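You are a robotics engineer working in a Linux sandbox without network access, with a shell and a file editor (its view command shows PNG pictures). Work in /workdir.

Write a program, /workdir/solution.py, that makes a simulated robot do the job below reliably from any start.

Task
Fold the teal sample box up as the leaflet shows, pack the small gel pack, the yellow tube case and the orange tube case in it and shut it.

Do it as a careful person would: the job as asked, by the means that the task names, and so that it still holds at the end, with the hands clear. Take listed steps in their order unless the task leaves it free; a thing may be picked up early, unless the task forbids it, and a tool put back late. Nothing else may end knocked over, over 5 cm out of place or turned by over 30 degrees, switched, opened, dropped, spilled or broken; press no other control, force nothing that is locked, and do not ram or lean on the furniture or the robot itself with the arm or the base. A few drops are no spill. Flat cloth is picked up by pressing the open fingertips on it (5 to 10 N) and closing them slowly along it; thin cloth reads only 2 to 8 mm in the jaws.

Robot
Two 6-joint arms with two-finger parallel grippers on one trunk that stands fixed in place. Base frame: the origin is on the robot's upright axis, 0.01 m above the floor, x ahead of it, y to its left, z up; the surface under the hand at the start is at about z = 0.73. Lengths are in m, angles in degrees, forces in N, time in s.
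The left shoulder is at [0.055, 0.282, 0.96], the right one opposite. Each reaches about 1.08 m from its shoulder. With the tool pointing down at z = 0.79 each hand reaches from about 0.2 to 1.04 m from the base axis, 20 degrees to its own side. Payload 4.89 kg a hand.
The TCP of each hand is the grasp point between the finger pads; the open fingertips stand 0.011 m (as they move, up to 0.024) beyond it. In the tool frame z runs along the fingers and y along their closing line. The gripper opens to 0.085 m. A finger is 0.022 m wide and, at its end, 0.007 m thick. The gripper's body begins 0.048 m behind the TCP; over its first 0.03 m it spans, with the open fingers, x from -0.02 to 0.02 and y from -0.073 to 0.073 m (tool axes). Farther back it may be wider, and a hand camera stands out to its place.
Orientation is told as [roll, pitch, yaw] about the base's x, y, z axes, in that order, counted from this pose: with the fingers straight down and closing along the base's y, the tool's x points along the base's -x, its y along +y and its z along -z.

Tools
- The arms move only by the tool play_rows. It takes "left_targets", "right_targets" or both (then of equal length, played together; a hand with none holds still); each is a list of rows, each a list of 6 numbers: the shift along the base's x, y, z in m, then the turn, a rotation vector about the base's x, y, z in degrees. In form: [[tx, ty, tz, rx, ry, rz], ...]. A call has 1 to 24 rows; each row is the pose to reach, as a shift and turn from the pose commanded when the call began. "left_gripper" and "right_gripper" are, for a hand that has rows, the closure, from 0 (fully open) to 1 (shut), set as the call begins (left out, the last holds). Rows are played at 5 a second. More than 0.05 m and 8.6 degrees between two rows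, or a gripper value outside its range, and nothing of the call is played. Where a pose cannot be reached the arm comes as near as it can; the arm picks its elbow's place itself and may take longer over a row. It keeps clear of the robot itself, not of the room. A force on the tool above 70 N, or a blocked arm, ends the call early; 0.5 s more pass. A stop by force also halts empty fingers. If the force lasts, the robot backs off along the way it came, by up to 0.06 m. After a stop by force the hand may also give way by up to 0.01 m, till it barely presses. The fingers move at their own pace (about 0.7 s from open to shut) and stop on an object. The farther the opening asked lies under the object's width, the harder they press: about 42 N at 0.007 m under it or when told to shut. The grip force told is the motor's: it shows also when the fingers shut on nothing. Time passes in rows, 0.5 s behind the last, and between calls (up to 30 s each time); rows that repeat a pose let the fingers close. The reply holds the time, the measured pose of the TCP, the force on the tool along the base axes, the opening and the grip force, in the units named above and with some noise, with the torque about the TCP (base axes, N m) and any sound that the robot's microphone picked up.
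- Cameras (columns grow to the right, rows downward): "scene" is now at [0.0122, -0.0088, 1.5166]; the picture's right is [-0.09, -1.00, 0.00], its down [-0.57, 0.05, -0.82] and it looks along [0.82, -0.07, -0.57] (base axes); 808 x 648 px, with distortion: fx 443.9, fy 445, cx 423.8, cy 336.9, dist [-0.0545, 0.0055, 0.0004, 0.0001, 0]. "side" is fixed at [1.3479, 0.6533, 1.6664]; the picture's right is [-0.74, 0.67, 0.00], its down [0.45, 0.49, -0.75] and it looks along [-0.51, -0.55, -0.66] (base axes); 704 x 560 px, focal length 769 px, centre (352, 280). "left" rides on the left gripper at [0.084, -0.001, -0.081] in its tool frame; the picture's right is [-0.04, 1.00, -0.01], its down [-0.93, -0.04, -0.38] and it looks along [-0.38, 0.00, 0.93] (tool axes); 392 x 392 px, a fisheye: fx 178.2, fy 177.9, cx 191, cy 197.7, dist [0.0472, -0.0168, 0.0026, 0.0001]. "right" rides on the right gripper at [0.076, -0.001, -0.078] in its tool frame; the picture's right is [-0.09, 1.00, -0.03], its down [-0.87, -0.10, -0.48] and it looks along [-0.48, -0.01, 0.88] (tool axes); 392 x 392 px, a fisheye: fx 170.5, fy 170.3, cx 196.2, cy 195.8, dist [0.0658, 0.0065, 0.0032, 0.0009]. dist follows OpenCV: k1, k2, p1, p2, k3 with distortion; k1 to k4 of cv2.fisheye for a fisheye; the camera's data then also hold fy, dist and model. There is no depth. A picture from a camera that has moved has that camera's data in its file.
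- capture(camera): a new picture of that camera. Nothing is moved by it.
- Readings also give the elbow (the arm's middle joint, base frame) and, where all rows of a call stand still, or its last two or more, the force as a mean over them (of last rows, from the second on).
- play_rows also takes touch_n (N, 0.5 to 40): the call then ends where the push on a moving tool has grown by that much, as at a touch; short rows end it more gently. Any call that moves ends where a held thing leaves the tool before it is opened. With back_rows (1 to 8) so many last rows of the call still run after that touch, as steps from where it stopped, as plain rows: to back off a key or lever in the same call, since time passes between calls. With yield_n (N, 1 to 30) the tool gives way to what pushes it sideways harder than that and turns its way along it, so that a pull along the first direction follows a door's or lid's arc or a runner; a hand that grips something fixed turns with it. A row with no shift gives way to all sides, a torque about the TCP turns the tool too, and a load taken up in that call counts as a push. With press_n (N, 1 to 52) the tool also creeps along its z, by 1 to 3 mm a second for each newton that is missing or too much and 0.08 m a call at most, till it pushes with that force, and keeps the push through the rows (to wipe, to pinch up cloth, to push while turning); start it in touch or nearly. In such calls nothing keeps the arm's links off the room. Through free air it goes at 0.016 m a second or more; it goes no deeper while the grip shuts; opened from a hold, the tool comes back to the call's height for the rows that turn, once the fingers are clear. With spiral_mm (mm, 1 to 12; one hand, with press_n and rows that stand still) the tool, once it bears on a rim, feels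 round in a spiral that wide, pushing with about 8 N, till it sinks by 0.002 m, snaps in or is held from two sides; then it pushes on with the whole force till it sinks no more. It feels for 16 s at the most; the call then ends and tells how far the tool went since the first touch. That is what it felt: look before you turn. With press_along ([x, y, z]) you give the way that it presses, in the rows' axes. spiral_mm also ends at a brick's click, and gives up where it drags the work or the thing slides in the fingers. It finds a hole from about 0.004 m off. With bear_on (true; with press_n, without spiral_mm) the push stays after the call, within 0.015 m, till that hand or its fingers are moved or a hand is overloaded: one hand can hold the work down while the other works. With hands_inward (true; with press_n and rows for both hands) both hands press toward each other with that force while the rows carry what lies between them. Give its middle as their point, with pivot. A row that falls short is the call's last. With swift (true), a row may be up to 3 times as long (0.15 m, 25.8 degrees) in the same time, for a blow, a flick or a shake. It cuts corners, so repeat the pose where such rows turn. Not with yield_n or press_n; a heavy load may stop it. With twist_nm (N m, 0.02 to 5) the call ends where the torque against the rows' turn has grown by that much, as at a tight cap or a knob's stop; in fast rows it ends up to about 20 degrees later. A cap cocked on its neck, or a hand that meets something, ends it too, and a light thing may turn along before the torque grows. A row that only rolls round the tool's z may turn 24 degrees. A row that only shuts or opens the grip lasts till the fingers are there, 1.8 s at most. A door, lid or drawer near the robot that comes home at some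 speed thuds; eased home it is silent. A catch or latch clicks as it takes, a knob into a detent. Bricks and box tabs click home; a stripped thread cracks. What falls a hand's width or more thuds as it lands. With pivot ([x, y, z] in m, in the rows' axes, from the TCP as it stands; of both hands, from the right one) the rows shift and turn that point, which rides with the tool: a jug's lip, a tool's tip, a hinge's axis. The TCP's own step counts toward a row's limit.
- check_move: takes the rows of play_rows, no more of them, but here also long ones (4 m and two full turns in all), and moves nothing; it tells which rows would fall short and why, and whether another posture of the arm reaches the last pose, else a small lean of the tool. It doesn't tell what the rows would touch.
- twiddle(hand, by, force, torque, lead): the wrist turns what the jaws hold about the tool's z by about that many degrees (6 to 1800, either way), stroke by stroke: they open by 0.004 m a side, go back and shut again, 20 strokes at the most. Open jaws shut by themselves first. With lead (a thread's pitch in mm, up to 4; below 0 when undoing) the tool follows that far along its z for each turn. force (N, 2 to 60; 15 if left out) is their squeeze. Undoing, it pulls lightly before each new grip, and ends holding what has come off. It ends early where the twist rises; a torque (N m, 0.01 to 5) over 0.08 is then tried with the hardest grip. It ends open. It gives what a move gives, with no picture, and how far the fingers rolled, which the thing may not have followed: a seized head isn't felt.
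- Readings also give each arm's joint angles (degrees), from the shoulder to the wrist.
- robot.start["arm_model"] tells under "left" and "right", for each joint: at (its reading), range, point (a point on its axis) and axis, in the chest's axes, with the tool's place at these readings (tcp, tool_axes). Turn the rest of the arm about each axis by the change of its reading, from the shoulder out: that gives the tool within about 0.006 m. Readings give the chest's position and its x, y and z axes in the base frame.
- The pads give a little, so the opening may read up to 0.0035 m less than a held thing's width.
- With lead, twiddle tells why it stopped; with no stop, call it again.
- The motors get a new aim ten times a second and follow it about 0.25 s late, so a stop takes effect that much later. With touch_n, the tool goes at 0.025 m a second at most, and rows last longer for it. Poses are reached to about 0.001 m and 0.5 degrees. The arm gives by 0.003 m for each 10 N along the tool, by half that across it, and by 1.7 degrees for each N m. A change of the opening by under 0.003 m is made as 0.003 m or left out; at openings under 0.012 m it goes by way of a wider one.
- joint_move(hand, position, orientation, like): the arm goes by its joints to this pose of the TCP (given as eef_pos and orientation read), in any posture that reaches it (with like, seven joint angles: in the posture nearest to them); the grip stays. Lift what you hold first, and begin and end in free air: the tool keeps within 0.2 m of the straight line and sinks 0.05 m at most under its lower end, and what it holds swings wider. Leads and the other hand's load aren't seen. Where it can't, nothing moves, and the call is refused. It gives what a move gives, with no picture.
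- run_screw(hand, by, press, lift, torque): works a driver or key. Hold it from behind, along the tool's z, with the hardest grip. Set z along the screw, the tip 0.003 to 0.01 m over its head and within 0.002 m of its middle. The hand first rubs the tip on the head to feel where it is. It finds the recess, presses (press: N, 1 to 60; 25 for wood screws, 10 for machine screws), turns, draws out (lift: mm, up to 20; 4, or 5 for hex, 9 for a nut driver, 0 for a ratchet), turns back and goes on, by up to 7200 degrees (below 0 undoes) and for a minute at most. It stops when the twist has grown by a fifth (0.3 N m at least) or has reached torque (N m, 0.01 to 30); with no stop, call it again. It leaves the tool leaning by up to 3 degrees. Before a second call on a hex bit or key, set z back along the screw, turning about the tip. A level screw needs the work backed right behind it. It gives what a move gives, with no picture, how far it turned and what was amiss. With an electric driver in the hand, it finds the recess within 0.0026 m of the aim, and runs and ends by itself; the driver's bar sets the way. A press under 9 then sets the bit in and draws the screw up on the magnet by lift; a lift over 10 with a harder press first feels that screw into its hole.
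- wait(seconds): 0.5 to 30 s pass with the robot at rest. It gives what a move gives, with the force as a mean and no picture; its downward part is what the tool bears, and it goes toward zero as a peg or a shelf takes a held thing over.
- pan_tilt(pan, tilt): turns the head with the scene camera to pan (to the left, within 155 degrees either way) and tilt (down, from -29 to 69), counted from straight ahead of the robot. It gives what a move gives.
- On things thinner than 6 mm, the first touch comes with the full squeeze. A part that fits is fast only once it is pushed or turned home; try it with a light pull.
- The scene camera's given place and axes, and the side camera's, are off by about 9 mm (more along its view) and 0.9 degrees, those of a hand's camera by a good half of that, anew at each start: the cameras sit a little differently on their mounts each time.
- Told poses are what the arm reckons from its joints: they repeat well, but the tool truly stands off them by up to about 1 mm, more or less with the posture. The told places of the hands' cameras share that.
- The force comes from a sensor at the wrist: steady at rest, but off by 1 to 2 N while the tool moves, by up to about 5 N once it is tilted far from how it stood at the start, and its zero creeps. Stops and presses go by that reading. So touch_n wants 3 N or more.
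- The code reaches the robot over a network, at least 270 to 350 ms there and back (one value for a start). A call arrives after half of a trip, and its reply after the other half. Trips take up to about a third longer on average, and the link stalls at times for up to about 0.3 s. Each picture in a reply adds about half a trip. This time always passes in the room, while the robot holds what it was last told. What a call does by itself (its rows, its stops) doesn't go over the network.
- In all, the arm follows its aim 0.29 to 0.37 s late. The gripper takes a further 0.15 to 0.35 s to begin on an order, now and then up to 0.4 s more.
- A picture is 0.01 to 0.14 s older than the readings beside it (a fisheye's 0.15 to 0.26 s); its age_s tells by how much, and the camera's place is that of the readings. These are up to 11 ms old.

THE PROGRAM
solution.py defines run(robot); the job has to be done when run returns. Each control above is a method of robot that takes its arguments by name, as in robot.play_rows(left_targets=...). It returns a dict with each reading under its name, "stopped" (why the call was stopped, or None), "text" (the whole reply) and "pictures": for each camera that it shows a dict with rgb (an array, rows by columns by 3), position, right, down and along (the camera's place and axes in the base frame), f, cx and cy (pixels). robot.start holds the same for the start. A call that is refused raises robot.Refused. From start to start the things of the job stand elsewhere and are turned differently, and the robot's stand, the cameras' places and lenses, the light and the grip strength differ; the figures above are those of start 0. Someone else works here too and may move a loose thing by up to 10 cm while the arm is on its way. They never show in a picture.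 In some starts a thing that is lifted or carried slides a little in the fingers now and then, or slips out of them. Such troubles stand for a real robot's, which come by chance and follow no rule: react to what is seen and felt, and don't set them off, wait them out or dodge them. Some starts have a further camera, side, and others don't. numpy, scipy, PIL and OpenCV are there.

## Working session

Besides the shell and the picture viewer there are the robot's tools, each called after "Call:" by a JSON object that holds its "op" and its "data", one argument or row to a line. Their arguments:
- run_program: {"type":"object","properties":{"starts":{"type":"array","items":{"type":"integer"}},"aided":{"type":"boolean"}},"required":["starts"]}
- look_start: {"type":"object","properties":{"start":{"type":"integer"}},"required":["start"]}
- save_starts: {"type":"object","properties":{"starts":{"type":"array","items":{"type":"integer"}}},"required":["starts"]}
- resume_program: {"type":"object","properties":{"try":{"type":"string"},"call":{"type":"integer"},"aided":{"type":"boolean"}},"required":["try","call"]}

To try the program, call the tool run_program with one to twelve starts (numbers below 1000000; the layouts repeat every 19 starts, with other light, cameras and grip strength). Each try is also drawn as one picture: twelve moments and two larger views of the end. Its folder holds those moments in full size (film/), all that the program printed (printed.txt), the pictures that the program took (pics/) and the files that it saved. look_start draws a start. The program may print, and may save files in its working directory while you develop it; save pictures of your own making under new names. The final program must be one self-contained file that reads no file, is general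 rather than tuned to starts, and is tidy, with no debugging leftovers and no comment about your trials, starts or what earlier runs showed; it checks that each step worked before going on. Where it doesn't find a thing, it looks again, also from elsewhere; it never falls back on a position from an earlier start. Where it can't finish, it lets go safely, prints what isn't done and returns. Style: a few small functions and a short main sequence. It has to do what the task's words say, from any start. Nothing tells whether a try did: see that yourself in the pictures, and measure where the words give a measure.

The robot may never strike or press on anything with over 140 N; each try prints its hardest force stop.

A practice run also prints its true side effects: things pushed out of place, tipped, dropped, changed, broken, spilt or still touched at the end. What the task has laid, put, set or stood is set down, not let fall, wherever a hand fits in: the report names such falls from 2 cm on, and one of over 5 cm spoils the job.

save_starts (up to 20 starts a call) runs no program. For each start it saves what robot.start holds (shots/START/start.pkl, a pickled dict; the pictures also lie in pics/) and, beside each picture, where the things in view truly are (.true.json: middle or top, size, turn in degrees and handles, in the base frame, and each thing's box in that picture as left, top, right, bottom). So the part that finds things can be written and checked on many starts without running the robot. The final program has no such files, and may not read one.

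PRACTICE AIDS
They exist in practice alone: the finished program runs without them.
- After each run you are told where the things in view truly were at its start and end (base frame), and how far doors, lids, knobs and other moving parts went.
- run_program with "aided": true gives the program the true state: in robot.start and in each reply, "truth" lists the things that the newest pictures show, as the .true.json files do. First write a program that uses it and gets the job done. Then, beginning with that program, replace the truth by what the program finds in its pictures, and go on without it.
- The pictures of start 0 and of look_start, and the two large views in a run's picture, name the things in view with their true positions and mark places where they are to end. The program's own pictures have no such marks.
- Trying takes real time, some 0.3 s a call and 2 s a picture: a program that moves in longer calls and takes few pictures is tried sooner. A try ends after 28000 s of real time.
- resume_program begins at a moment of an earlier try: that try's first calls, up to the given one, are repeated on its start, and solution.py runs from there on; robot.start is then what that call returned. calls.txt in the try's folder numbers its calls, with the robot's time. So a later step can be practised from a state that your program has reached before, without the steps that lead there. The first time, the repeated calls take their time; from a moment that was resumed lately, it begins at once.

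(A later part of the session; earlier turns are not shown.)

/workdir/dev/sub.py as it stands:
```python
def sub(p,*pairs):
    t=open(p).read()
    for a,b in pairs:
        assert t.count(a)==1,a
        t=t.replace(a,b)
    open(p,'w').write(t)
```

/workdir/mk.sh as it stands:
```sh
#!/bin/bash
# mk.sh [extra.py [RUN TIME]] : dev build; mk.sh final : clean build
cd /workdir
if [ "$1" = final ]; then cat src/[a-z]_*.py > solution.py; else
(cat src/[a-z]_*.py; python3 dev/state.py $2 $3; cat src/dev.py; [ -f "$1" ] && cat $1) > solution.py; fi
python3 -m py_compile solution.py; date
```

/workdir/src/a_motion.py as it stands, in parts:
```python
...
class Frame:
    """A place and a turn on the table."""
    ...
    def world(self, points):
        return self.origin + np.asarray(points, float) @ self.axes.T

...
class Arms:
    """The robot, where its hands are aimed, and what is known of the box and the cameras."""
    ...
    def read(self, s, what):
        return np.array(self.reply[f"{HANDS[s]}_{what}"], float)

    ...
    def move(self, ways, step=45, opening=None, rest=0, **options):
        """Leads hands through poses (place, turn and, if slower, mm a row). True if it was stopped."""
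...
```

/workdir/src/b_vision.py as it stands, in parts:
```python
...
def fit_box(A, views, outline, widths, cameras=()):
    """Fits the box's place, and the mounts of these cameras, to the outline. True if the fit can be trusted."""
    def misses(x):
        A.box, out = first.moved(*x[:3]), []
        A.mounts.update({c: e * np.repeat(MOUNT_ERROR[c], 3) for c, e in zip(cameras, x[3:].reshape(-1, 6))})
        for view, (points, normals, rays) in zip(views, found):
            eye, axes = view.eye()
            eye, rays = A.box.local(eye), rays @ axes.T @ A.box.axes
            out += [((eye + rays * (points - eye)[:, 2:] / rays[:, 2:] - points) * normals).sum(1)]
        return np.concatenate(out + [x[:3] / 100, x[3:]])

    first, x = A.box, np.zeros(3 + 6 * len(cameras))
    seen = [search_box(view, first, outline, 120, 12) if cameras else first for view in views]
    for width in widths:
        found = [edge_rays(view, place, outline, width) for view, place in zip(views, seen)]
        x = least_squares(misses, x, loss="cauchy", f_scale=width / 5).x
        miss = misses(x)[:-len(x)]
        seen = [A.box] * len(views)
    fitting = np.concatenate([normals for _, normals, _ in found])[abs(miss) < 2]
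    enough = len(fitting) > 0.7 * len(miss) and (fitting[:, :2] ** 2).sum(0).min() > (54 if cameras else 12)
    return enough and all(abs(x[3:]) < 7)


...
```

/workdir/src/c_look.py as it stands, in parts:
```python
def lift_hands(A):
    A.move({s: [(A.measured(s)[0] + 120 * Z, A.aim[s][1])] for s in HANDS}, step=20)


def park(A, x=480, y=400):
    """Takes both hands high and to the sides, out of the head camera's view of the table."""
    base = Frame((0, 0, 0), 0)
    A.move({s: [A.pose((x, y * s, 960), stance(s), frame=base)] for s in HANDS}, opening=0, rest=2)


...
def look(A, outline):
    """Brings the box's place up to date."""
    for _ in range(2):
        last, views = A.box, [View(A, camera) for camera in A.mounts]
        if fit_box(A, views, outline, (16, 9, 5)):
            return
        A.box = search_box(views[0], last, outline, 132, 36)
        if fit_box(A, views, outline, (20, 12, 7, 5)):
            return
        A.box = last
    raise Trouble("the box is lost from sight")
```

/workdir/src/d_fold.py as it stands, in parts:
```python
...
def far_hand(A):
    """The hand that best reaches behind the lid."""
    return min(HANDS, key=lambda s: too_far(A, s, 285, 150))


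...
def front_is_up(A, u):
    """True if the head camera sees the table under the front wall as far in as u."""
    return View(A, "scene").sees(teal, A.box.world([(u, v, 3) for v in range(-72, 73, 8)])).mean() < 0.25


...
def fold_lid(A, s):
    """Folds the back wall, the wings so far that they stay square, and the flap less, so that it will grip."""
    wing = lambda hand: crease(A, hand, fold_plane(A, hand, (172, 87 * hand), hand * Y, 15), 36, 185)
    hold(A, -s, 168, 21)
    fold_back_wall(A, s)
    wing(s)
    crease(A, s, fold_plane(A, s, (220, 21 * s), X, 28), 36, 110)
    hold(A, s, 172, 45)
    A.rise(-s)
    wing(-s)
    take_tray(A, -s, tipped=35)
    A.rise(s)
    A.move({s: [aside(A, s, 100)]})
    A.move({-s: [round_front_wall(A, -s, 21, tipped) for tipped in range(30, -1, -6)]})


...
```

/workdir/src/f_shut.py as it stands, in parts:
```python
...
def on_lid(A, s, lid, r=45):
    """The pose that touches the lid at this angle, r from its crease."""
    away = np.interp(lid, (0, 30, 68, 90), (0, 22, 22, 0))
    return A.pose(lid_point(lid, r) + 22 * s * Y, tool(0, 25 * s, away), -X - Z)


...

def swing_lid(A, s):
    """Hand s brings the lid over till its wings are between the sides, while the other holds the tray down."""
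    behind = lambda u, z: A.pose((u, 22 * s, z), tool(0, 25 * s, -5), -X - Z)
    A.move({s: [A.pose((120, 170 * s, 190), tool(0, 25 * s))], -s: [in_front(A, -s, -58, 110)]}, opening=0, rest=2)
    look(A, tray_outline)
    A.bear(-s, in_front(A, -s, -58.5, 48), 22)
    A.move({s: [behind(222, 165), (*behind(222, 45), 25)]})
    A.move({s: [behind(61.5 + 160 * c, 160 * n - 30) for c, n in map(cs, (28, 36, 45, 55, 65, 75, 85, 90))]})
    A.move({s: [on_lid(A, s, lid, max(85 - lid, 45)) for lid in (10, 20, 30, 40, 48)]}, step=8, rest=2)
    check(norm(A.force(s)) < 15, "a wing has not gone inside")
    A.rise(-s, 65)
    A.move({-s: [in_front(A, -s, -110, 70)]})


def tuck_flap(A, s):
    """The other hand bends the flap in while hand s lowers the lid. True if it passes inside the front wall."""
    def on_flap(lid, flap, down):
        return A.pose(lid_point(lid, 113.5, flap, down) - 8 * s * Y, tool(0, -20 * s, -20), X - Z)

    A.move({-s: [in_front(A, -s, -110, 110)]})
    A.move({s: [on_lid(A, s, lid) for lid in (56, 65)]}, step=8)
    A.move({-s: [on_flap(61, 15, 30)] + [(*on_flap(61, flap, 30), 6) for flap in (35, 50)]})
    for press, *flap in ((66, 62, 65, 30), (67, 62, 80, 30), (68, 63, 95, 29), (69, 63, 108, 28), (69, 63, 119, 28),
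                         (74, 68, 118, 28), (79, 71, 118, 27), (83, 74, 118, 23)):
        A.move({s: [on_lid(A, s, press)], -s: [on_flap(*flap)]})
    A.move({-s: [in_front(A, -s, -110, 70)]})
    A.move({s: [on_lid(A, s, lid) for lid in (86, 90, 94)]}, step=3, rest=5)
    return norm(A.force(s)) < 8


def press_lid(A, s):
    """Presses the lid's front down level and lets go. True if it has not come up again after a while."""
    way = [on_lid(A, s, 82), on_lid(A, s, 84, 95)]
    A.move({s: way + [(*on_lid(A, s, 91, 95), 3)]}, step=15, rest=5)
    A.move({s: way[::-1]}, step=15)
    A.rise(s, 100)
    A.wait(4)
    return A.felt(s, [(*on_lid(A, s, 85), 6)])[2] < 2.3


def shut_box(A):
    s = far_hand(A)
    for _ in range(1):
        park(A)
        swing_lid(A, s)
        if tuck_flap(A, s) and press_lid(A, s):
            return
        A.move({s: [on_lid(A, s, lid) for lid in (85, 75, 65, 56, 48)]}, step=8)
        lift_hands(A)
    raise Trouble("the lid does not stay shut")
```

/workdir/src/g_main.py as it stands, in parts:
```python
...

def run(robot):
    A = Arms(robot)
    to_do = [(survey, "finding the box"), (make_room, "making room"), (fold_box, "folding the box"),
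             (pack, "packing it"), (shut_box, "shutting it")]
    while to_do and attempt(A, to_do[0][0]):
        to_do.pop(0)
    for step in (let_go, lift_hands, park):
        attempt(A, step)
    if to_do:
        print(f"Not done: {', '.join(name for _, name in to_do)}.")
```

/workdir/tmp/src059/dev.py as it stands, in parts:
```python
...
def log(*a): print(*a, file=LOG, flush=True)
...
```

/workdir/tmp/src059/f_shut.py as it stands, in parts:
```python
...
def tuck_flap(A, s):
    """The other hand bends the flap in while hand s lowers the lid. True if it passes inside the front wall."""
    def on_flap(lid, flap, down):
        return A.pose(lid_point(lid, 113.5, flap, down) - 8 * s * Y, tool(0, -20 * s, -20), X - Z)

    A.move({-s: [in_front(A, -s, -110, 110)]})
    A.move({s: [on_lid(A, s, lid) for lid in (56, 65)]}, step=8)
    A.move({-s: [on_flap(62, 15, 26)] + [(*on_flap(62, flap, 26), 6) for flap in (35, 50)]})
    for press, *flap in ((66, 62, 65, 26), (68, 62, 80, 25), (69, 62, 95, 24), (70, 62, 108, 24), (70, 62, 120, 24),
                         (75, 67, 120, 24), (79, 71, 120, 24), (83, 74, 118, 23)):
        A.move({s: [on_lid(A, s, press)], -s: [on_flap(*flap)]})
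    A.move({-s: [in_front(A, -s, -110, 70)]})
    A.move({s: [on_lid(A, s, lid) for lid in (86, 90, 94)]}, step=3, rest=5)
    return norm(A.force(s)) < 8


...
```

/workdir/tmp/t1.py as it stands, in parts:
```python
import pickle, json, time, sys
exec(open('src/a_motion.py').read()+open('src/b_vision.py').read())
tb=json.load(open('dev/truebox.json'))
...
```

```bash
cd /workdir; grep tuck_flap runs/066_*/log.txt | cut -c17-150
```

```text
R(-102 -4 119) F(0.4 -0.1 -0.4)  
L(31 14 67) F(2.0 0.4 3.1)  LID61
R(-77 0 92) F(1.3 -0.7 0.1)  
L(31 14 66) F(0.6 -0.1 3.4) R(-75 0 82) F(0.0 -1.3 -0.1)  FL60
L(31 14 65) F(0.9 -0.2 2.5) R(-70 0 77) F(-1.0 -0.1 0.8)  LID63 FL71
L(31 14 65) F(3.0 -1.1 2.2) R(-63 -0 71) F(-2.0 -0.2 1.2)  FL89
L(31 14 65) F(3.9 0.5 4.9) R(-58 0 69) F(-3.1 -0.6 0.1)  LID65 FL101
L(32 14 65) F(4.2 0.8 5.5) R(-53 0 68) F(-3.9 -0.4 -0.3)  BW89 FL113
L(30 14 62) F(4.6 -0.9 4.6) R(-54 -0 60) F(-3.4 -0.4 0.3)  LID69 FL115
L(29 15 61) F(4.5 -0.8 6.8) R(-55 -0 54) F(-1.8 -0.7 -0.2)  LID72 FL113
L(29 15 59) F(4.4 0.2 8.6) R(-57 -0 52) F(-2.5 -0.3 -1.8)  LID76 FL111
R(-102 -3 78) F(1.2 -0.3 -0.7)  LID80 FL96
L(28 16 48) F(0.9 -1.1 4.5)  LID93 FL87
```

```bash
cd /workdir; python3 - <<'EOF'
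import sys; sys.path.insert(0,'dev')
from sub import sub
sub('src/f_shut.py',
('''    A.move({-s: [on_flap(61, 15, 30)] + [(*on_flap(61, flap, 30), 6) for flap in (35, 50)]})
    for press, *flap in ((66, 62, 65, 30), (67, 62, 80, 30), (68''','''    A.move({-s: [on_flap(61, 15, 28)] + [(*on_flap(61, flap, 28), 6) for flap in (35, 50)]})
    for press, *flap in ((66, 62, 65, 28), (67, 62, 80, 29), (68'''),
('''    for _ in range(1):
        park(A)
        swing_lid(A, s)
''','''    park(A)
    swing_lid(A, s)
    for _ in range(3):
'''),
('''        lift_hands(A)
''','''        look(A, tray_outline)
'''))
import re
old=open('tmp/src059/f_shut.py').read()
f=old[old.index('def tuck_flap'):old.index('def press_lid')].replace('def tuck_flap','def old_tuck')
open('tmp/x4.py','w').write('\n\n'+f+'''
def run(robot):
    A = Arms(robot)
    s = far_hand(A)
    swing_lid(A, s)
    print(old_tuck(A, s))
    A.move({s: [on_lid(A, s, lid) for lid in (85, 75, 65, 56, 48)]}, step=8)
    look(A, tray_outline)
    print(tuck_flap(A, s) and press_lid(A, s))
    lift_hands(A)
''')
EOF
./mk.sh tmp/x4.py 064_start92 603.3
```

```text
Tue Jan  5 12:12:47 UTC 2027/workdir/runs/064_start92 call 302 state True
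```

Call:
{"op": "resume_program", "data": {
  "try": "064_start92",
  "call": 302,
  "aided": true
}}

```text
start 92: the program ran to its end; ended at 685 s after 48 calls; force stops 0; side effects: none; picture: runs/067_start92/film.png
truly, at the start (base frame, m): teal sample box middle [0.651, 0.208, 0.747], turned -64.0 degrees; small gel pack middle [0.617, 0.404, 0.756]; teal sample box inside top [0.652, 0.208, 0.749], turned -64.0 degrees; yellow tube case middle [0.751, -0.049, 0.757], turned -169.0 degrees; orange tube case middle [0.577, -0.072, 0.757], turned 55.0 degrees; teal sample box left side middle [0.601, 0.31, 0.747], turned to 0.0 degrees (shut 90.0, open 0.0); teal sample box left front ear middle [0.523, 0.272, 0.747], turned to -0.0 degrees (shut 90.0, open 0.0); teal sample box left back ear middle [0.676, 0.347, 0.747], turned to 0.0 degrees (shut 90.0, open 0.0); teal sample box front wall middle [0.575, 0.171, 0.747], turned to -0.0 degrees (shut 90.0, open 0.0); teal sample box wall top middle [0.552, 0.159, 0.747], turned to -0.0 degrees (shut 90.0, open 0.0); teal sample box inner wall middle [0.529, 0.148, 0.747], turned to 0.0 degrees (shut 90.0, open 0.0); teal sample box back wall middle [0.726, 0.245, 0.747], turned to -0.0 degrees (shut 90.0, open 0.0); teal sample box left lid wing middle [0.754, 0.374, 0.747], turned to 0.0 degrees (shut 90.0, open 0.0); teal sample box right front ear middle [0.623, 0.067, 0.747], turned to -0.0 degrees (shut 90.0, open 0.0); teal sample box lid middle [0.797, 0.28, 0.747], turned to -0.0 degrees (shut 90.0, open 0.0); teal sample box right side middle [0.701, 0.105, 0.747], turned to 0.0 degrees (shut 90.0, open 0.0)
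truly, at the end (base frame, m): teal sample box middle [0.592, 0.175, 0.747], turned -64.0 degrees; small gel pack middle [0.572, 0.227, 0.759]; teal sample box inside top [0.594, 0.176, 0.749], turned -64.0 degrees; orange tube case middle [0.597, 0.172, 0.76], turned -64.0 degrees; teal sample box lid middle [0.598, 0.178, 0.791], turned to 93.7 degrees (shut 90.0, open 0.0); teal sample box wall top middle [0.54, 0.149, 0.793], turned to 82.6 degrees (shut 90.0, open 0.0); teal sample box back wall middle [0.648, 0.203, 0.77], turned to 87.3 degrees (shut 90.0, open 0.0); teal sample box left lid wing middle [0.558, 0.253, 0.775], turned to 96.1 degrees (shut 90.0, open 0.0); teal sample box left back ear middle [0.615, 0.26, 0.77], turned to 89.4 degrees (shut 90.0, open 0.0); teal sample box left side middle [0.551, 0.257, 0.77], turned to 89.9 degrees (shut 90.0, open 0.0); teal sample box lid flap middle [0.547, 0.153, 0.772], turned to 85.9 degrees (shut 90.0, open 0.0); teal sample box inner wall middle [0.543, 0.151, 0.771], turned to 96.4 degrees (shut 90.0, open 0.0); teal sample box front wall middle [0.537, 0.147, 0.77], turned to 89.4 degrees (shut 90.0, open 0.0); teal sample box right back ear middle [0.674, 0.142, 0.77], turned to 89.4 degrees (shut 90.0, open 0.0); teal sample box right lid wing middle [0.634, 0.101, 0.775], turned to 96.3 degrees (shut 90.0, open 0.0); teal sample box right side middle [0.633, 0.093, 0.77], turned to 90.3 degrees (shut 90.0, open 0.0)
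truly, parts that move: teal sample box left side turns from 90 (shut) to 0 (open) degrees: 0 at the start, 0 to 89.9 on the way, 89.9 at the end; teal sample box left front ear turns from 90 (shut) to 0 (open) degrees: -0 at the start, -0 to -0 on the way, -0 at the end; teal sample box left back ear turns from 90 (shut) to 0 (open) degrees: 0 at the start, 0 to 90.1 on the way, 89.4 at the end; teal sample box front wall turns from 90 (shut) to 0 (open) degrees: -0 at the start, -0 to 89.4 on the way, 89.4 at the end; teal sample box wall top turns from 90 (shut) to 0 (open) degrees: -0 at the start, -0 to 82.6 on the way, 82.6 at the end; teal sample box inner wall turns from 90 (shut) to 0 (open) degrees: 0 at the start, 0 to 96.4 on the way, 96.4 at the end; teal sample box back wall turns from 90 (shut) to 0 (open) degrees: -0 at the start, -0 to 90.6 on the way, 87.3 at the end; teal sample box left lid wing turns from 90 (shut) to 0 (open) degrees: 0 at the start, 0 to 97 on the way, 96.1 at the end
True
True
```

```bash
cd /workdir; tail -n +13 runs/067_*/log.txt | cut -c7-150
```

```text
old_tuck L(31 14 64) F(2.4 0.4 1.8) R(-67 0 81) F(-1.7 0.1 0.8)  LID64 FL69
old_tuck L(32 14 64) F(4.1 0.1 2.1) R(-62 -0 77) F(-3.0 -2.3 1.4)  BW89 LID66 FL84
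old_tuck L(32 14 65) F(5.5 0.6 3.9) R(-57 -0 76) F(-5.7 -1.8 -0.1)  FL97
old_tuck L(32 14 65) F(6.0 0.4 3.6) R(-53 0 74) F(-5.1 -1.8 0.5)  FL111
old_tuck L(30 14 62) F(5.4 -1.3 4.6) R(-55 -0 65) F(-4.2 -1.5 0.2)  BW87 LID72
old_tuck L(30 15 60) F(5.9 -0.3 5.0) R(-55 0 58) F(-4.3 -1.0 0.4)  LID78
old_tuck L(29 15 58) F(5.5 -1.2 5.7) R(-57 -0 52) F(-2.3 -0.7 0.5)  LID81 FL106
old_tuck R(-102 -3 79) F(1.4 -0.7 0.2)  LID83 FL92
old_tuck L(27 15 49) F(-0.4 -0.2 4.2)  LID94 FL86
run L(39 14 77) F(0.5 0.4 -0.5)  
fit True 16+7/28 26+32/58 26+0/26 moved (-2.3 1.4 0.4) ERR (-0.8 2.4 0.4 -0.0)
tuck_flap R(-103 -3 119) F(1.0 -1.1 -0.9) box(1 -2 1) y0 t0 
tuck_flap L(31 14 66) F(0.9 0.1 0.2)  
tuck_flap R(-76 0 93) F(1.2 -1.5 0.2)  
tuck_flap L(31 14 65) F(0.8 0.3 0.2) R(-73 -0 83) F(1.1 -0.3 0.1)  
tuck_flap L(31 14 65) F(0.8 0.4 0.3) R(-69 -0 77) F(0.5 -0.9 0.4)  
tuck_flap L(30 14 64) F(1.0 0.2 0.4) R(-63 -0 71) F(0.9 -0.9 0.2)  
tuck_flap L(31 14 63) F(0.7 0.1 0.4) R(-57 0 69) F(0.8 -0.4 -0.1)  
tuck_flap L(31 14 63) F(0.8 0.4 0.4) R(-51 -0 69) F(0.5 -0.5 -0.9)  
tuck_flap L(29 14 61) F(0.6 0.3 0.0) R(-53 -0 61) F(0.8 -0.5 -0.1)  
tuck_flap L(29 15 58) F(0.9 -0.4 0.6) R(-55 1 55) F(0.9 -0.5 -0.2)  
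tuck_flap L(28 15 55) F(0.9 -0.1 0.1) R(-56 0 54) F(1.3 -0.7 0.2)  
tuck_flap R(-101 -3 78) F(1.7 -0.5 -0.2)  
tuck_flap L(28 16 49) F(1.1 0.1 3.3)  
press_lid L(-22 15 49) F(0.7 -0.1 0.4)  
press_lid L(28 15 56) F(0.1 -0.0 0.1)  
press_lid/rise L(28 15 102) F(0.9 0.0 -0.3)  
press_lid/felt L(27 15 54) F(0.9 0.1 0.8)  
felt (-0.22 -0.00 0.90)
lift_hands L(27 15 174) F(0.8 -0.3 -0.3) R(-102 -4 199) F(1.1 -0.8 -0.2)  
```

```bash
cd /workdir && sed -n '/^def tuck_flap/,$p' src/f_shut.py && python3 - <<'EOF'
import sys; sys.path.insert(0,'dev')
from sub import sub
sub('tmp/x4.py',
('''((66, 62, 65, 26), (68, 62, 80, 25), (69, 62, 95, 24), (70, 62, 108, 24), (70, 62, 120, 24),''',
 '''((67, 62, 65, 26), (69, 62, 80, 24), (70, 61, 95, 24), (71, 61, 108, 24), (71, 61, 118, 24),'''))
EOF
./mk.sh tmp/x4.py 064_start92 603.3
```

```text
def tuck_flap(A, s):
    """The other hand bends the flap in while hand s lowers the lid. True if it passes inside the front wall."""
    def on_flap(lid, flap, down):
        return A.pose(lid_point(lid, 113.5, flap, down) - 8 * s * Y, tool(0, -20 * s, -20), X - Z)

    A.move({-s: [in_front(A, -s, -110, 110)]})
    A.move({s: [on_lid(A, s, lid) for lid in (56, 65)]}, step=8)
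    A.move({-s: [on_flap(61, 15, 28)] + [(*on_flap(61, flap, 28), 6) for flap in (35, 50)]})
    for press, *flap in ((66, 62, 65, 28), (67, 62, 80, 29), (68, 63, 95, 29), (69, 63, 108, 28), (69, 63, 119, 28),
                         (74, 68, 118, 28), (79, 71, 118, 27), (83, 74, 118, 23)):
        A.move({s: [on_lid(A, s, press)], -s: [on_flap(*flap)]})
    A.move({-s: [in_front(A, -s, -110, 70)]})
    A.move({s: [on_lid(A, s, lid) for lid in (86, 90, 94)]}, step=3, rest=5)
    return norm(A.force(s)) < 8


def press_lid(A, s):
    """Presses the lid's front down level and lets go. True if it has not come up again after a while."""
    way = [on_lid(A, s, 82), on_lid(A, s, 84, 95)]
    A.move({s: way + [(*on_lid(A, s, 91, 95), 3)]}, step=15, rest=5)
    A.move({s: way[::-1]}, step=15)
    A.rise(s, 100)
    A.wait(4)
    return A.felt(s, [(*on_lid(A, s, 85), 6)])[2] < 2.3


def shut_box(A):
    s = far_hand(A)
    park(A)
    swing_lid(A, s)
    for _ in range(3):
        if tuck_flap(A, s) and press_lid(A, s):
            return
        A.move({s: [on_lid(A, s, lid) for lid in (85, 75, 65, 56, 48)]}, step=8)
        look(A, tray_outline)
    raise Trouble("the lid does not stay shut")


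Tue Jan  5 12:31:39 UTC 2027/workdir/runs/064_start92 call 302 state True
```

Call:
{"op": "resume_program", "data": {
  "try": "064_start92",
  "call": 302,
  "aided": true
}}

```text
start 92: the program crashed; ended at 648 s after 30 calls; force stops 0; side effects: sb box lid is still touched; picture: runs/068_start92/film.png
truly, at the start (base frame, m): teal sample box middle [0.651, 0.208, 0.747], turned -64.0 degrees; small gel pack middle [0.617, 0.404, 0.756]; teal sample box inside top [0.652, 0.208, 0.749], turned -64.0 degrees; yellow tube case middle [0.751, -0.049, 0.757], turned -169.0 degrees; orange tube case middle [0.577, -0.072, 0.757], turned 55.0 degrees; teal sample box left side middle [0.601, 0.31, 0.747], turned to 0.0 degrees (shut 90.0, open 0.0); teal sample box left front ear middle [0.523, 0.272, 0.747], turned to -0.0 degrees (shut 90.0, open 0.0); teal sample box left back ear middle [0.676, 0.347, 0.747], turned to 0.0 degrees (shut 90.0, open 0.0); teal sample box front wall middle [0.575, 0.171, 0.747], turned to -0.0 degrees (shut 90.0, open 0.0); teal sample box wall top middle [0.552, 0.159, 0.747], turned to -0.0 degrees (shut 90.0, open 0.0); teal sample box inner wall middle [0.529, 0.148, 0.747], turned to 0.0 degrees (shut 90.0, open 0.0); teal sample box back wall middle [0.726, 0.245, 0.747], turned to -0.0 degrees (shut 90.0, open 0.0); teal sample box left lid wing middle [0.754, 0.374, 0.747], turned to 0.0 degrees (shut 90.0, open 0.0); teal sample box right front ear middle [0.623, 0.067, 0.747], turned to -0.0 degrees (shut 90.0, open 0.0); teal sample box lid middle [0.797, 0.28, 0.747], turned to -0.0 degrees (shut 90.0, open 0.0); teal sample box right side middle [0.701, 0.105, 0.747], turned to 0.0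 degrees (shut 90.0, open 0.0)
truly, at the end (base frame, m): teal sample box middle [0.6, 0.179, 0.747], turned -61.0 degrees; small gel pack middle [0.578, 0.23, 0.759]; teal sample box inside top [0.601, 0.18, 0.749], turned -61.0 degrees; yellow tube case middle [0.63, 0.129, 0.76], turned 118.0 degrees; orange tube case middle [0.604, 0.176, 0.76], turned -62.0 degrees; teal sample box lid middle [0.619, 0.189, 0.824], turned to 63.8 degrees (shut 90.0, open 0.0); teal sample box left lid wing middle [0.568, 0.259, 0.812], turned to 96.4 degrees (shut 90.0, open 0.0); teal sample box back wall middle [0.657, 0.21, 0.77], turned to 81.8 degrees (shut 90.0, open 0.0); teal sample box lid flap middle [0.562, 0.159, 0.853], turned to 44.4 degrees (shut 90.0, open 0.0); teal sample box wall top middle [0.549, 0.151, 0.793], turned to 82.6 degrees (shut 90.0, open 0.0); teal sample box left back ear middle [0.62, 0.265, 0.77], turned to 89.0 degrees (shut 90.0, open 0.0); teal sample box front wall middle [0.546, 0.15, 0.77], turned to 89.4 degrees (shut 90.0, open 0.0); teal sample box inner wall middle [0.552, 0.153, 0.771], turned to 96.4 degrees (shut 90.0, open 0.0); teal sample box left side middle [0.556, 0.26, 0.77], turned to 89.9 degrees (shut 90.0, open 0.0); teal sample box right back ear middle [0.683, 0.149, 0.77], turned to 89.1 degrees (shut 90.0, open 0.0); teal sample box right lid wing middle [0.649, 0.109, 0.812], turned to 96.8 degrees (shut 90.0, open 0.0)
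truly, parts that move: teal sample box left side turns from 90 (shut) to 0 (open) degrees: 0 at the start, 0 to 89.9 on the way, 89.9 at the end; teal sample box left front ear turns from 90 (shut) to 0 (open) degrees: -0 at the start, -0 to -0 on the way, -0 at the end; teal sample box left back ear turns from 90 (shut) to 0 (open) degrees: 0 at the start, 0 to 90.1 on the way, 89 at the end; teal sample box front wall turns from 90 (shut) to 0 (open) degrees: -0 at the start, -0 to 89.4 on the way, 89.4 at the end; teal sample box wall top turns from 90 (shut) to 0 (open) degrees: -0 at the start, -0 to 82.6 on the way, 82.6 at the end; teal sample box inner wall turns from 90 (shut) to 0 (open) degrees: 0 at the start, 0 to 96.4 on the way, 96.4 at the end; teal sample box back wall turns from 90 (shut) to 0 (open) degrees: -0 at the start, -0 to 90.6 on the way, 81.8 at the end; teal sample box left lid wing turns from 90 (shut) to 0 (open) degrees: 0 at the start, 0 to 97 on the way, 96.4 at the end
False
Traceback (most recent call last):
  File "solution.py", line 929, in run
    look(A, tray_outline)
    ~~~~^^^^^^^^^^^^^^^^^
  File "solution.py", line 346, in look
    raise Trouble("the box is lost from sight")
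<run_path>.Trouble: the box is lost from sight
```

```bash
cd /workdir; d=$(ls -d runs/* | tail -1); echo $d; tail -n +14 $d/log.txt | cut -c7-150
```

```text
runs/068_start92
old_tuck L(31 14 64) F(3.5 -0.8 1.7) R(-61 -0 80) F(-2.4 -1.6 0.7)  BW88 LID69 FL71
old_tuck L(31 14 64) F(2.6 0.1 2.0) R(-56 -0 78) F(-3.8 -0.7 1.1) box(1 -1 1) y1 t0 BW85 LID74
old_tuck L(30 14 63) F(1.7 0.4 1.3) R(-52 -0 76) F(-1.8 -2.0 1.0) box(5 -1 1) y2 t0 LID76 FL64
old_tuck L(29 15 60) F(0.7 -0.1 0.6) R(-53 0 66) F(-0.1 -1.1 1.0) box(8 -1 1) y2 t0 LID81 FL59
old_tuck L(28 14 57) F(0.9 0.2 0.2) R(-54 0 60) F(0.3 -0.6 2.2) box(8 -1 1) y3 t0 LID84 FL54
old_tuck L(28 15 55) F(0.8 -0.2 0.3) R(-56 0 55) F(1.1 -0.7 2.7)  BW87 LID86 FL44
old_tuck R(-102 -2 78) F(0.8 -0.8 0.1)  LID84
old_tuck L(28 15 52) F(0.3 -0.9 11.0)  LID88 FL29
run L(40 14 77) F(1.5 0.5 -0.1)  BW82 LID64 FL44
fit False 13+5/18 0+0/0 25+0/25 moved (6.0 0.5 2.3) ERR (-1.3 1.6 0.4 -0.2)
fit False 12+0/13 0+6/7 24+0/24 moved (5.7 8.2 2.1) ERR (-1.3 9.4 0.4 -0.5)
fit False 12+7/21 0+0/0 25+0/25 moved (6.2 -7.7 2.2) ERR (-1.5 -6.5 0.4 -0.3)
fit False 13+0/13 0+5/6 24+0/24 moved (4.8 8.2 8.1) ERR (-1.4 8.8 0.4 -0.4)
```

```bash
cd /workdir; python3 - <<'EOF'
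import sys; sys.path.insert(0,'dev')
from sub import sub
sub('src/f_shut.py',('''        look(A, tray_outline)
    raise''','''    raise'''),('''    for _ in range(3):
        if tuck''','''    for _ in range(2):
        if tuck'''))
for n,d in (('a','(2, 0, -1.5)'),('b','(-3, 0, 1)')):
    open('tmp/x5%s.py'%n,'w').write('''

def run(robot):
    A = Arms(robot)
    s = far_hand(A)
    swing_lid(A, s)
    A.box = Frame(A.box.world(%s), A.box.yaw)
    print(tuck_flap(A, s) and press_lid(A, s))
    lift_hands(A)
''' % d)
EOF
./mk.sh tmp/x5a.py 064_start92 603.3
```

```text
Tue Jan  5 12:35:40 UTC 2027/workdir/runs/064_start92 call 302 state True
```

Call:
{"op": "resume_program", "data": {
  "try": "064_start92",
  "call": 302,
  "aided": true
}}

```text
start 92: the program ran to its end; ended at 663 s after 31 calls; force stops 0; side effects: none; picture: runs/069_start92/film.png
truly, at the start (base frame, m): teal sample box middle [0.651, 0.208, 0.747], turned -64.0 degrees; small gel pack middle [0.617, 0.404, 0.756]; teal sample box inside top [0.652, 0.208, 0.749], turned -64.0 degrees; yellow tube case middle [0.751, -0.049, 0.757], turned -169.0 degrees; orange tube case middle [0.577, -0.072, 0.757], turned 55.0 degrees; teal sample box left side middle [0.601, 0.31, 0.747], turned to 0.0 degrees (shut 90.0, open 0.0); teal sample box left front ear middle [0.523, 0.272, 0.747], turned to -0.0 degrees (shut 90.0, open 0.0); teal sample box left back ear middle [0.676, 0.347, 0.747], turned to 0.0 degrees (shut 90.0, open 0.0); teal sample box front wall middle [0.575, 0.171, 0.747], turned to -0.0 degrees (shut 90.0, open 0.0); teal sample box wall top middle [0.552, 0.159, 0.747], turned to -0.0 degrees (shut 90.0, open 0.0); teal sample box inner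 wall middle [0.529, 0.148, 0.747], turned to 0.0 degrees (shut 90.0, open 0.0); teal sample box back wall middle [0.726, 0.245, 0.747], turned to -0.0 degrees (shut 90.0, open 0.0); teal sample box left lid wing middle [0.754, 0.374, 0.747], turned to 0.0 degrees (shut 90.0, open 0.0); teal sample box right front ear middle [0.623, 0.067, 0.747], turned to -0.0 degrees (shut 90.0, open 0.0); teal sample box lid middle [0.797, 0.28, 0.747], turned to -0.0 degrees (shut 90.0, open 0.0); teal sample box right side middle [0.701, 0.105, 0.747], turned to 0.0 degrees (shut 90.0, open 0.0)
truly, at the end (base frame, m): teal sample box middle [0.594, 0.177, 0.747], turned -63.0 degrees; small gel pack middle [0.574, 0.228, 0.759]; teal sample box inside top [0.595, 0.177, 0.749], turned -63.0 degrees; yellow tube case middle [0.623, 0.126, 0.76], turned 116.0 degrees; orange tube case middle [0.598, 0.173, 0.76], turned -64.0 degrees; teal sample box lid middle [0.6, 0.18, 0.789], turned to 95.5 degrees (shut 90.0, open 0.0); teal sample box wall top middle [0.541, 0.15, 0.793], turned to 82.6 degrees (shut 90.0, open 0.0); teal sample box back wall middle [0.65, 0.205, 0.77], turned to 87.4 degrees (shut 90.0, open 0.0); teal sample box left back ear middle [0.617, 0.262, 0.77], turned to 89.4 degrees (shut 90.0, open 0.0); teal sample box left lid wing middle [0.56, 0.255, 0.773], turned to 96.1 degrees (shut 90.0, open 0.0); teal sample box left side middle [0.553, 0.258, 0.77], turned to 89.9 degrees (shut 90.0, open 0.0); teal sample box inner wall middle [0.545, 0.152, 0.771], turned to 96.4 degrees (shut 90.0, open 0.0); teal sample box lid flap middle [0.549, 0.154, 0.768], turned to 84.1 degrees (shut 90.0, open 0.0); teal sample box right back ear middle [0.675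, 0.144, 0.77], turned to 89.4 degrees (shut 90.0, open 0.0); teal sample box front wall middle [0.538, 0.149, 0.77], turned to 89.4 degrees (shut 90.0, open 0.0); teal sample box right lid wing middle [0.636, 0.103, 0.773], turned to 96.3 degrees (shut 90.0, open 0.0)
truly, parts that move: teal sample box left side turns from 90 (shut) to 0 (open) degrees: 0 at the start, 0 to 89.9 on the way, 89.9 at the end; teal sample box left front ear turns from 90 (shut) to 0 (open) degrees: -0 at the start, -0 to -0 on the way, -0 at the end; teal sample box left back ear turns from 90 (shut) to 0 (open) degrees: 0 at the start, 0 to 90.1 on the way, 89.4 at the end; teal sample box front wall turns from 90 (shut) to 0 (open) degrees: -0 at the start, -0 to 89.4 on the way, 89.4 at the end; teal sample box wall top turns from 90 (shut) to 0 (open) degrees: -0 at the start, -0 to 82.6 on the way, 82.6 at the end; teal sample box inner wall turns from 90 (shut) to 0 (open) degrees: 0 at the start, 0 to 96.4 on the way, 96.4 at the end; teal sample box back wall turns from 90 (shut) to 0 (open) degrees: -0 at the start, -0 to 90.6 on the way, 87.4 at the end; teal sample box left lid wing turns from 90 (shut) to 0 (open) degrees: 0 at the start, 0 to 97 on the way, 96.1 at the end
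True
```

```bash
cd /workdir && d=$(ls -d runs/* | tail -1); echo $d; tail -n +9 $d/log.txt | cut -c7-150; ./mk.sh tmp/x5b.py 064_start92 603.3
```

```text
runs/069_start92
tuck_flap R(-102 -3 119) F(1.4 -1.1 -0.4) box(-2 -1 3) y0 t0 LID44
tuck_flap L(31 14 67) F(1.5 1.6 3.5)  LID61
tuck_flap R(-75 0 92) F(0.9 -0.3 0.2)  
tuck_flap L(32 14 65) F(0.4 0.0 2.8) R(-73 0 84) F(0.5 -1.0 -0.1)  LID64 FL58
tuck_flap L(31 14 65) F(1.8 -0.9 1.7) R(-70 -0 77) F(-0.5 0.0 0.5)  FL72
tuck_flap L(31 14 65) F(2.9 0.7 1.8) R(-64 -0 71) F(-2.4 -2.2 1.0)  BW88 LID69 FL86
tuck_flap L(32 14 64) F(4.4 0.3 2.6) R(-58 0 69) F(-3.8 -0.2 0.0)  FL99
tuck_flap L(32 14 65) F(4.7 0.1 2.9) R(-53 0 69) F(-4.0 -1.4 0.5)  BW86 FL112
tuck_flap L(30 14 62) F(4.7 -0.9 4.1) R(-55 -0 60) F(-4.3 -2.4 0.1)  LID76 FL110
tuck_flap L(30 15 61) F(4.9 -0.3 6.3) R(-56 -0 55) F(-3.8 -1.4 0.4)  LID78
tuck_flap L(29 15 59) F(4.2 0.8 9.6) R(-57 -0 53) F(-2.6 -0.4 0.3) box(-2 -1 3) y1 t0 LID81 FL107
tuck_flap R(-102 -3 78) F(1.2 -0.9 0.4)  LID85 FL92
tuck_flap L(27 16 49) F(-0.6 -2.2 4.9) box(-2 0 3) y1 t0 LID95 FL85
press_lid L(-23 16 49) F(1.1 -0.7 0.3) box(-1 0 3) y1 t0 
press_lid L(28 15 56) F(0.4 0.2 0.3)  
press_lid/rise L(28 16 103) F(0.9 -0.3 -0.3)  
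press_lid/felt L(28 16 54) F(0.7 -0.3 0.8)  
felt (0.09 -0.27 1.00)
lift_hands L(28 16 174) F(0.9 0.1 0.0) R(-103 -3 199) F(1.3 -0.8 -1.7)  
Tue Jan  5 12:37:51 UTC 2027/workdir/runs/064_start92 call 302 state True
```

Call:
{"op": "resume_program", "data": {
  "try": "064_start92",
  "call": 302,
  "aided": true
}}

```text
start 92: the program ran to its end; ended at 663 s after 31 calls; force stops 0; side effects: none; picture: runs/070_start92/film.png
truly, at the start (base frame, m): teal sample box middle [0.651, 0.208, 0.747], turned -64.0 degrees; small gel pack middle [0.617, 0.404, 0.756]; teal sample box inside top [0.652, 0.208, 0.749], turned -64.0 degrees; yellow tube case middle [0.751, -0.049, 0.757], turned -169.0 degrees; orange tube case middle [0.577, -0.072, 0.757], turned 55.0 degrees; teal sample box left side middle [0.601, 0.31, 0.747], turned to 0.0 degrees (shut 90.0, open 0.0); teal sample box left front ear middle [0.523, 0.272, 0.747], turned to -0.0 degrees (shut 90.0, open 0.0); teal sample box left back ear middle [0.676, 0.347, 0.747], turned to 0.0 degrees (shut 90.0, open 0.0); teal sample box front wall middle [0.575, 0.171, 0.747], turned to -0.0 degrees (shut 90.0, open 0.0); teal sample box wall top middle [0.552, 0.159, 0.747], turned to -0.0 degrees (shut 90.0, open 0.0); teal sample box inner wall middle [0.529, 0.148, 0.747], turned to 0.0 degrees (shut 90.0, open 0.0); teal sample box back wall middle [0.726, 0.245, 0.747], turned to -0.0 degrees (shut 90.0, open 0.0); teal sample box left lid wing middle [0.754, 0.374, 0.747], turned to 0.0 degrees (shut 90.0, open 0.0); teal sample box right front ear middle [0.623, 0.067, 0.747], turned to -0.0 degrees (shut 90.0, open 0.0); teal sample box lid middle [0.797, 0.28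, 0.747], turned to -0.0 degrees (shut 90.0, open 0.0); teal sample box right side middle [0.701, 0.105, 0.747], turned to 0.0 degrees (shut 90.0, open 0.0)
truly, at the end (base frame, m): teal sample box middle [0.59, 0.174, 0.747], turned -63.0 degrees; small gel pack middle [0.57, 0.225, 0.759]; teal sample box inside top [0.591, 0.175, 0.749], turned -63.0 degrees; yellow tube case middle [0.62, 0.123, 0.76], turned 116.0 degrees; orange tube case middle [0.595, 0.171, 0.76], turned -64.0 degrees; teal sample box lid middle [0.596, 0.177, 0.793], turned to 92.5 degrees (shut 90.0, open 0.0); teal sample box wall top middle [0.538, 0.148, 0.793], turned to 82.6 degrees (shut 90.0, open 0.0); teal sample box back wall middle [0.646, 0.202, 0.77], turned to 87.2 degrees (shut 90.0, open 0.0); teal sample box left lid wing middle [0.556, 0.252, 0.776], turned to 96.9 degrees (shut 90.0, open 0.0); teal sample box left back ear middle [0.612, 0.259, 0.77], turned to 89.4 degrees (shut 90.0, open 0.0); teal sample box left side middle [0.549, 0.256, 0.77], turned to 89.9 degrees (shut 90.0, open 0.0); teal sample box lid flap middle [0.545, 0.151, 0.775], turned to 87.0 degrees (shut 90.0, open 0.0); teal sample box inner wall middle [0.541, 0.149, 0.771], turned to 96.4 degrees (shut 90.0, open 0.0); teal sample box front wall middle [0.535, 0.146, 0.77], turned to 89.4 degrees (shut 90.0, open 0.0); teal sample box right back ear middle [0.672, 0.141, 0.77], turned to 89.4 degrees (shut 90.0, open 0.0); teal sample box right lid wing middle [0.632, 0.1, 0.776], turned to 97.0 degrees (shut 90.0, open 0.0)
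truly, parts that move: teal sample box left side turns from 90 (shut) to 0 (open) degrees: 0 at the start, 0 to 89.9 on the way, 89.9 at the end; teal sample box left front ear turns from 90 (shut) to 0 (open) degrees: -0 at the start, -0 to -0 on the way, -0 at the end; teal sample box left back ear turns from 90 (shut) to 0 (open) degrees: 0 at the start, 0 to 90.1 on the way, 89.4 at the end; teal sample box front wall turns from 90 (shut) to 0 (open) degrees: -0 at the start, -0 to 89.5 on the way, 89.4 at the end; teal sample box wall top turns from 90 (shut) to 0 (open) degrees: -0 at the start, -0 to 82.6 on the way, 82.6 at the end; teal sample box inner wall turns from 90 (shut) to 0 (open) degrees: 0 at the start, 0 to 96.4 on the way, 96.4 at the end; teal sample box back wall turns from 90 (shut) to 0 (open) degrees: -0 at the start, -0 to 90.6 on the way, 87.2 at the end; teal sample box left lid wing turns from 90 (shut) to 0 (open) degrees: 0 at the start, 0 to 97 on the way, 96.9 at the end
True
```

```bash
cd /workdir && d=$(ls -d runs/* | tail -1); echo $d; tail -n +9 $d/log.txt | cut -c7-150
```

```text
runs/070_start92
tuck_flap R(-101 -3 118) F(1.1 -1.2 -0.2) box(3 -1 0) y0 t0 
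tuck_flap L(32 14 67) F(1.7 1.0 2.8) box(-1 -1 0) y0 t0 LID60
tuck_flap R(-76 0 92) F(0.4 -0.4 0.6)  
tuck_flap L(32 14 66) F(0.4 0.0 2.6) R(-74 0 83) F(0.5 -0.9 0.8)  FL63
tuck_flap L(31 14 66) F(1.8 -1.2 2.1) R(-69 0 77) F(-1.4 -0.1 1.0)  LID62 FL74
tuck_flap L(31 14 65) F(2.8 0.7 2.6) R(-63 -0 70) F(-2.7 0.2 0.8) box(-1 -1 0) y1 t0 LID64 FL89
tuck_flap L(31 14 65) F(4.3 1.1 3.3) R(-58 -0 69) F(-3.3 -1.2 0.6)  FL101
tuck_flap L(31 15 65) F(5.0 0.6 3.4) R(-53 -0 68) F(-3.4 -1.2 0.1)  FL113
tuck_flap L(30 15 62) F(4.6 -1.0 4.5) R(-54 -0 60) F(-3.5 -1.5 0.2)  BW89 LID69
tuck_flap L(29 15 61) F(4.6 -0.7 6.2) R(-55 -0 54) F(-2.8 -0.5 0.5)  LID72
tuck_flap L(30 15 59) F(4.3 0.6 8.0) R(-56 -0 53) F(-2.2 -1.3 0.1)  LID76 FL109
tuck_flap R(-101 -3 79) F(0.8 -1.2 0.1)  LID79 FL95
tuck_flap L(28 16 49) F(1.6 -0.9 3.2)  BW87 LID92 FL87
press_lid L(-22 15 49) F(0.9 -0.4 0.2)  
press_lid L(28 15 55) F(0.3 0.1 0.3)  
press_lid/rise L(28 15 102) F(0.7 0.0 -0.4)  
press_lid/felt L(27 15 54) F(1.0 -0.5 0.5)  
felt (0.36 -0.62 0.50)
lift_hands L(27 15 174) F(1.0 -0.2 0.1) R(-102 -3 199) F(1.3 -1.0 -1.6)  
```

```bash
cd /workdir; for r in 057_start67 064_start92 064_start87 064_start93; do grep -B2 "up -142" runs/$r/log.txt | grep -v "^--\|  felt" | cut -c1-120; done; grep -h "up -118" runs/05[79]_*/log.txt runs/064_*/log.txt | sort -k4 | tail -4; grep -B6 -A8 "fit False" runs/064_start96/log.txt | cut -c1-190
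```

```text
263.0 lift_edge/felt R(-171 -1 49) F(0.1 -0.1 0.2)  FW17 WT9 IW0
      up -142 (0.03 0.26 0.33 0.23 0.01 0.07 0.80)
278.3 lift_edge/felt R(-159 -1 50) F(0.6 0.4 -0.1)  LFE71 RFE71 FW26 WT11 IW1
      up -142 (0.00 0.08 0.18 0.25 0.31 0.35 0.35)
250.2 edge_lifts/felt R(-172 -0 50) F(0.8 0.5 0.9)  
      up -142 (0.91 0.76 0.73 0.69 0.69 0.72 0.72)
262.6 edge_lifts/felt R(-171 -0 49) F(0.8 -0.0 0.8)  LFE72 FW19 WT8 IW1
      up -142 (0.03 0.26 0.27 0.30 0.09 0.12 0.73)
278.0 edge_lifts/felt R(-155 1 49) F(0.3 -0.0 0.9)  LFE72 RFE72 FW25 WT16 IW2
      up -142 (0.01 0.07 0.19 0.31 0.26 0.30 0.37)
215.3 edge_lifts/felt L(-172 0 49) F(0.3 -0.3 0.2)  
      up -142 (0.80 0.81 0.80 0.86 0.83 0.78 0.51)
228.2 edge_lifts/felt L(-172 0 49) F(-0.2 -0.2 0.3) box(2 -1 1) y0 t0 FW18 WT8 IW1
      up -142 (0.02 0.18 0.23 0.11 0.19 0.59 0.51)
206.7 edge_lifts/felt R(-172 0 50) F(0.3 -0.2 0.1)  
      up -142 (0.84 0.94 0.76 0.71 0.71 0.72 0.66)
218.9 edge_lifts/felt R(-171 1 50) F(-0.4 -0.1 -0.2)  RFE71 FW19 WT10 IW1
      up -142 (0.00 0.16 0.20 0.24 0.13 0.02 0.64)
      up -118 (0.00 0.11 0.15 0.24 0.28 0.33 0.42)
      up -118 (0.01 0.11 0.16 0.20 0.25 0.35 0.43)
      up -118 (0.08 0.22 0.29 0.26 0.28 0.39 0.42)
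      up -118 (0.06 0.23 0.30 0.35 0.43 0.46 0.56)
553.5 carry_in R(5 -57 68) F(-0.3 -0.7 0.3) w36.8 g21 box(0 0 2) y0 t0 
556.6 set_down R(5 -57 16) F(0.2 -0.3 0.5) w36.8 g22  
558.4 set_down R(5 -57 14) F(0.4 -0.1 1.0) w36.8 g21   stopped in row 5 (right hand): touch on the row's lin
560.4 release/grip R(5 -57 14) F(0.0 -0.4 0.5) w42.9 g0 box(0 -4 2) y0 t0 
562.3 release/rise R(5 -57 95) F(-0.0 -0.4 -0.2) w42.9 g0  
564.8 pack_one/grip R(5 -57 95) F(-0.1 -0.5 -0.2) w85.1 g0  
      fit False 26+22/56 0+15/39 19+22/58 moved (-0.1 -4.4 0.3) ERR (-0.3 -0.9 -0.7 0.3)
      fit True 26+23/56 0+15/39 19+22/58 moved (-0.1 -4.4 0.3) ERR (-0.3 -0.9 -0.7 0.3)
      spot right yel (8 -58) y0 78x38.5 ERR (1.2 -2.4 10.2) y-0.3 (37 79 19)
571.7 park L(-284 161 229) F(-0.1 0.1 0.3) R(116 -532 229) F(-0.2 0.3 0.0) box(0 1 2) y0 t0 
      spot scene ora (300 -151) y-71 84x41.1 ERR (-0.5 -0.3 10.2) y-0.7 (37 79 19)
576.0 follow R(300 -151 95) F(-0.5 -0.1 0.4) w85.1 g0  
      spot right ora (304 -152) y-71 79x38.8 ERR (1.4 2.6 10.2) y-0.7 (37 79 19)
578.3 grasp R(304 -152 55) F(0.1 -0.1 0.8) w49.3 g0  
581.3 grasp R(304 -152 5) F(0.3 -0.3 1.1) w49.3 g0  
```

```bash
cd /workdir && cat > dev/fitstats.py <<'EOF'
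"""fitstats.py PATTERN..: the box fits nearest to being refused, and the least exact ones."""
import glob,re,sys,numpy as np
R=[]
for f in sorted(g for p in sys.argv[1:] for g in glob.glob('/workdir/runs/%s/log.txt'%p)):
    L=open(f).read().splitlines()
    for i,l in enumerate(L):
        if ' fit ' in l and 'ERR' in l:
            n=np.array(re.findall(r'(\d+)\+(\d+)/(\d+)',l),int).sum(0)
            e=np.array(re.search(r'ERR \(([^)]*)\)',l)[1].split(),float)
            who=next(x.split()[1] for x in L[i::-1] if not x.startswith('      '))
            R.append((n[:2].sum()/n[2],n[:2].min()/(54 if who=='survey' else 12),-np.hypot(*e[:2]),f[14:-8],who,l.split('moved')[0].strip(),e))
print(len(R))
for k in range(3):
    for r in sorted(R,key=lambda r:r[k])[:7]: print('%.2f'%r[k],*r[3:])
    print()
EOF
python3 dev/fitstats.py '057_*' '059_*' '064_*'
```

```text
620
0.68 064_start96 pack_one/grip fit False 26+22/56 0+15/39 19+22/58 [-0.3 -0.9 -0.7  0.3]
0.69 064_start96 pack_one/grip fit True 26+23/56 0+15/39 19+22/58 [-0.3 -0.9 -0.7  0.3]
0.71 064_start96 carry_in fit True 26+18/50 0+16/39 26+16/55 [-0.4 -1.  -0.7  0.2]
0.72 064_start96 pack_one/grip fit True 26+25/55 9+15/40 0+2/12 [ 0.5 -0.7 -0.7 -0. ]
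0.73 064_start96 carry_in fit True 26+26/56 0+15/40 22+15/46 [-0.4 -0.1 -0.7 -0. ]
0.74 064_start96 pack_one/grip fit True 26+20/52 0+16/39 26+18/53 [-0.4 -1.2 -0.7  0.4]
0.77 057_start67 carry_in fit True 23+16/52 0+0/16 26+32/58 [-1.7 -1.2 -0.9 -0.3]

1.33 064_start97 fold_back_wall fit True 20+2/32 26+14/40 0+0/0 [-1.8  2.2 -0.5  0.4]
1.58 057_start64 fold_back_wall fit True 26+19/46 0+0/0 26+0/38 [-0.5  1.1  0.8 -0.8]
1.67 059_start77 fold_back_wall fit True 18+6/26 0+0/0 26+14/40 [-0.4 -1.5 -0.6 -0.1]
1.83 057_start58 fold_back_wall fit True 19+8/31 0+0/0 26+14/40 [-0.5 -1.8 -0.7 -0. ]
1.83 064_start90 fold_back_wall fit True 26+7/34 26+15/41 0+0/0 [-0.7 -0.  -0.6  0. ]
1.92 057_start59 fold_back_wall fit True 20+12/33 26+11/40 0+0/0 [-1.2  0.1 -0.3  0.7]
1.92 064_start96 fold_back_wall fit True 20+8/31 0+0/0 26+15/41 [-0.5 -2.2 -0.7  0.2]

-3.38 057_start62 swing_lid fit True 21+3/39 26+0/31 26+30/58 [-1.1 -3.2  0.   0.4]
-2.84 064_start97 fold_back_wall fit True 20+2/32 26+14/40 0+0/0 [-1.8  2.2 -0.5  0.4]
-2.69 057_start62 carry_in fit True 26+22/57 0+2/12 26+32/58 [-1.4 -2.3  0.   0.1]
-2.64 064_start97 pack_one/grip fit True 26+18/57 0+13/14 26+30/56 [-2.1 -1.6 -0.5  0.1]
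-2.58 064_start97 carry_in fit True 26+19/55 0+13/14 26+27/58 [-2.1 -1.5 -0.5  0.1]
-2.55 057_start68 fold_box fit True 26+26/52 0+11/11 0+10/10 [ 2.3 -1.1  0.1  0.2]
-2.51 057_start62 pack_one/grip fit True 26+22/58 0+0/12 26+30/57 [-1.2 -2.2  0.   0.1]
```

```bash
cd /workdir && python3 - <<'EOF'
import sys; sys.path.insert(0,'dev')
from sub import sub
sub('src/b_vision.py',('''    enough = len(fitting) > 0.7 * len(miss) and (fitting[:, :2] ** 2).sum(0).min() > (54 if cameras else 12)
    return enough and all(abs(x[3:]) < 7)
''','''    share, each_way = (0.7, 54) if cameras else (0.55, 12)
    return len(fitting) > share * len(miss) and (fitting[:, :2] ** 2).sum(0).min() > each_way and all(abs(x[3:]) < 7)
'''))
sub('src/d_fold.py',('.mean() < 0.25','.mean() < 0.42'),('36, 110)','36, 115)'))
EOF
./mk.sh && LIMIT=15 ELBOW=15 timeout 550 python3 dev/dry.py 0 2 16 | tail -5
```

```text
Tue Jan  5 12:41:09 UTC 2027
0 calls 154 time 380 | clear lock_front:515 12 (12, 4) | clear lock_front:516 2 (11, 3) | clear lock_front:517 7 (11, 3)
2 calls 154 time 381 | clear lock_front:515 12 (11, 5) | clear lock_front:516 2 (10, 4) | clear lock_front:517 7 (10, 4) | clear lock_front:522 15 (18, 24) | clear fold_back_wall:554 10 (12, 24) | clear fold_back_wall:555 9 (12, 24)
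16 calls 154 time 381 | clear lock_front:515 12 (11, 5) | clear lock_front:516 2 (10, 4) | clear lock_front:517 7 (10, 4)
```

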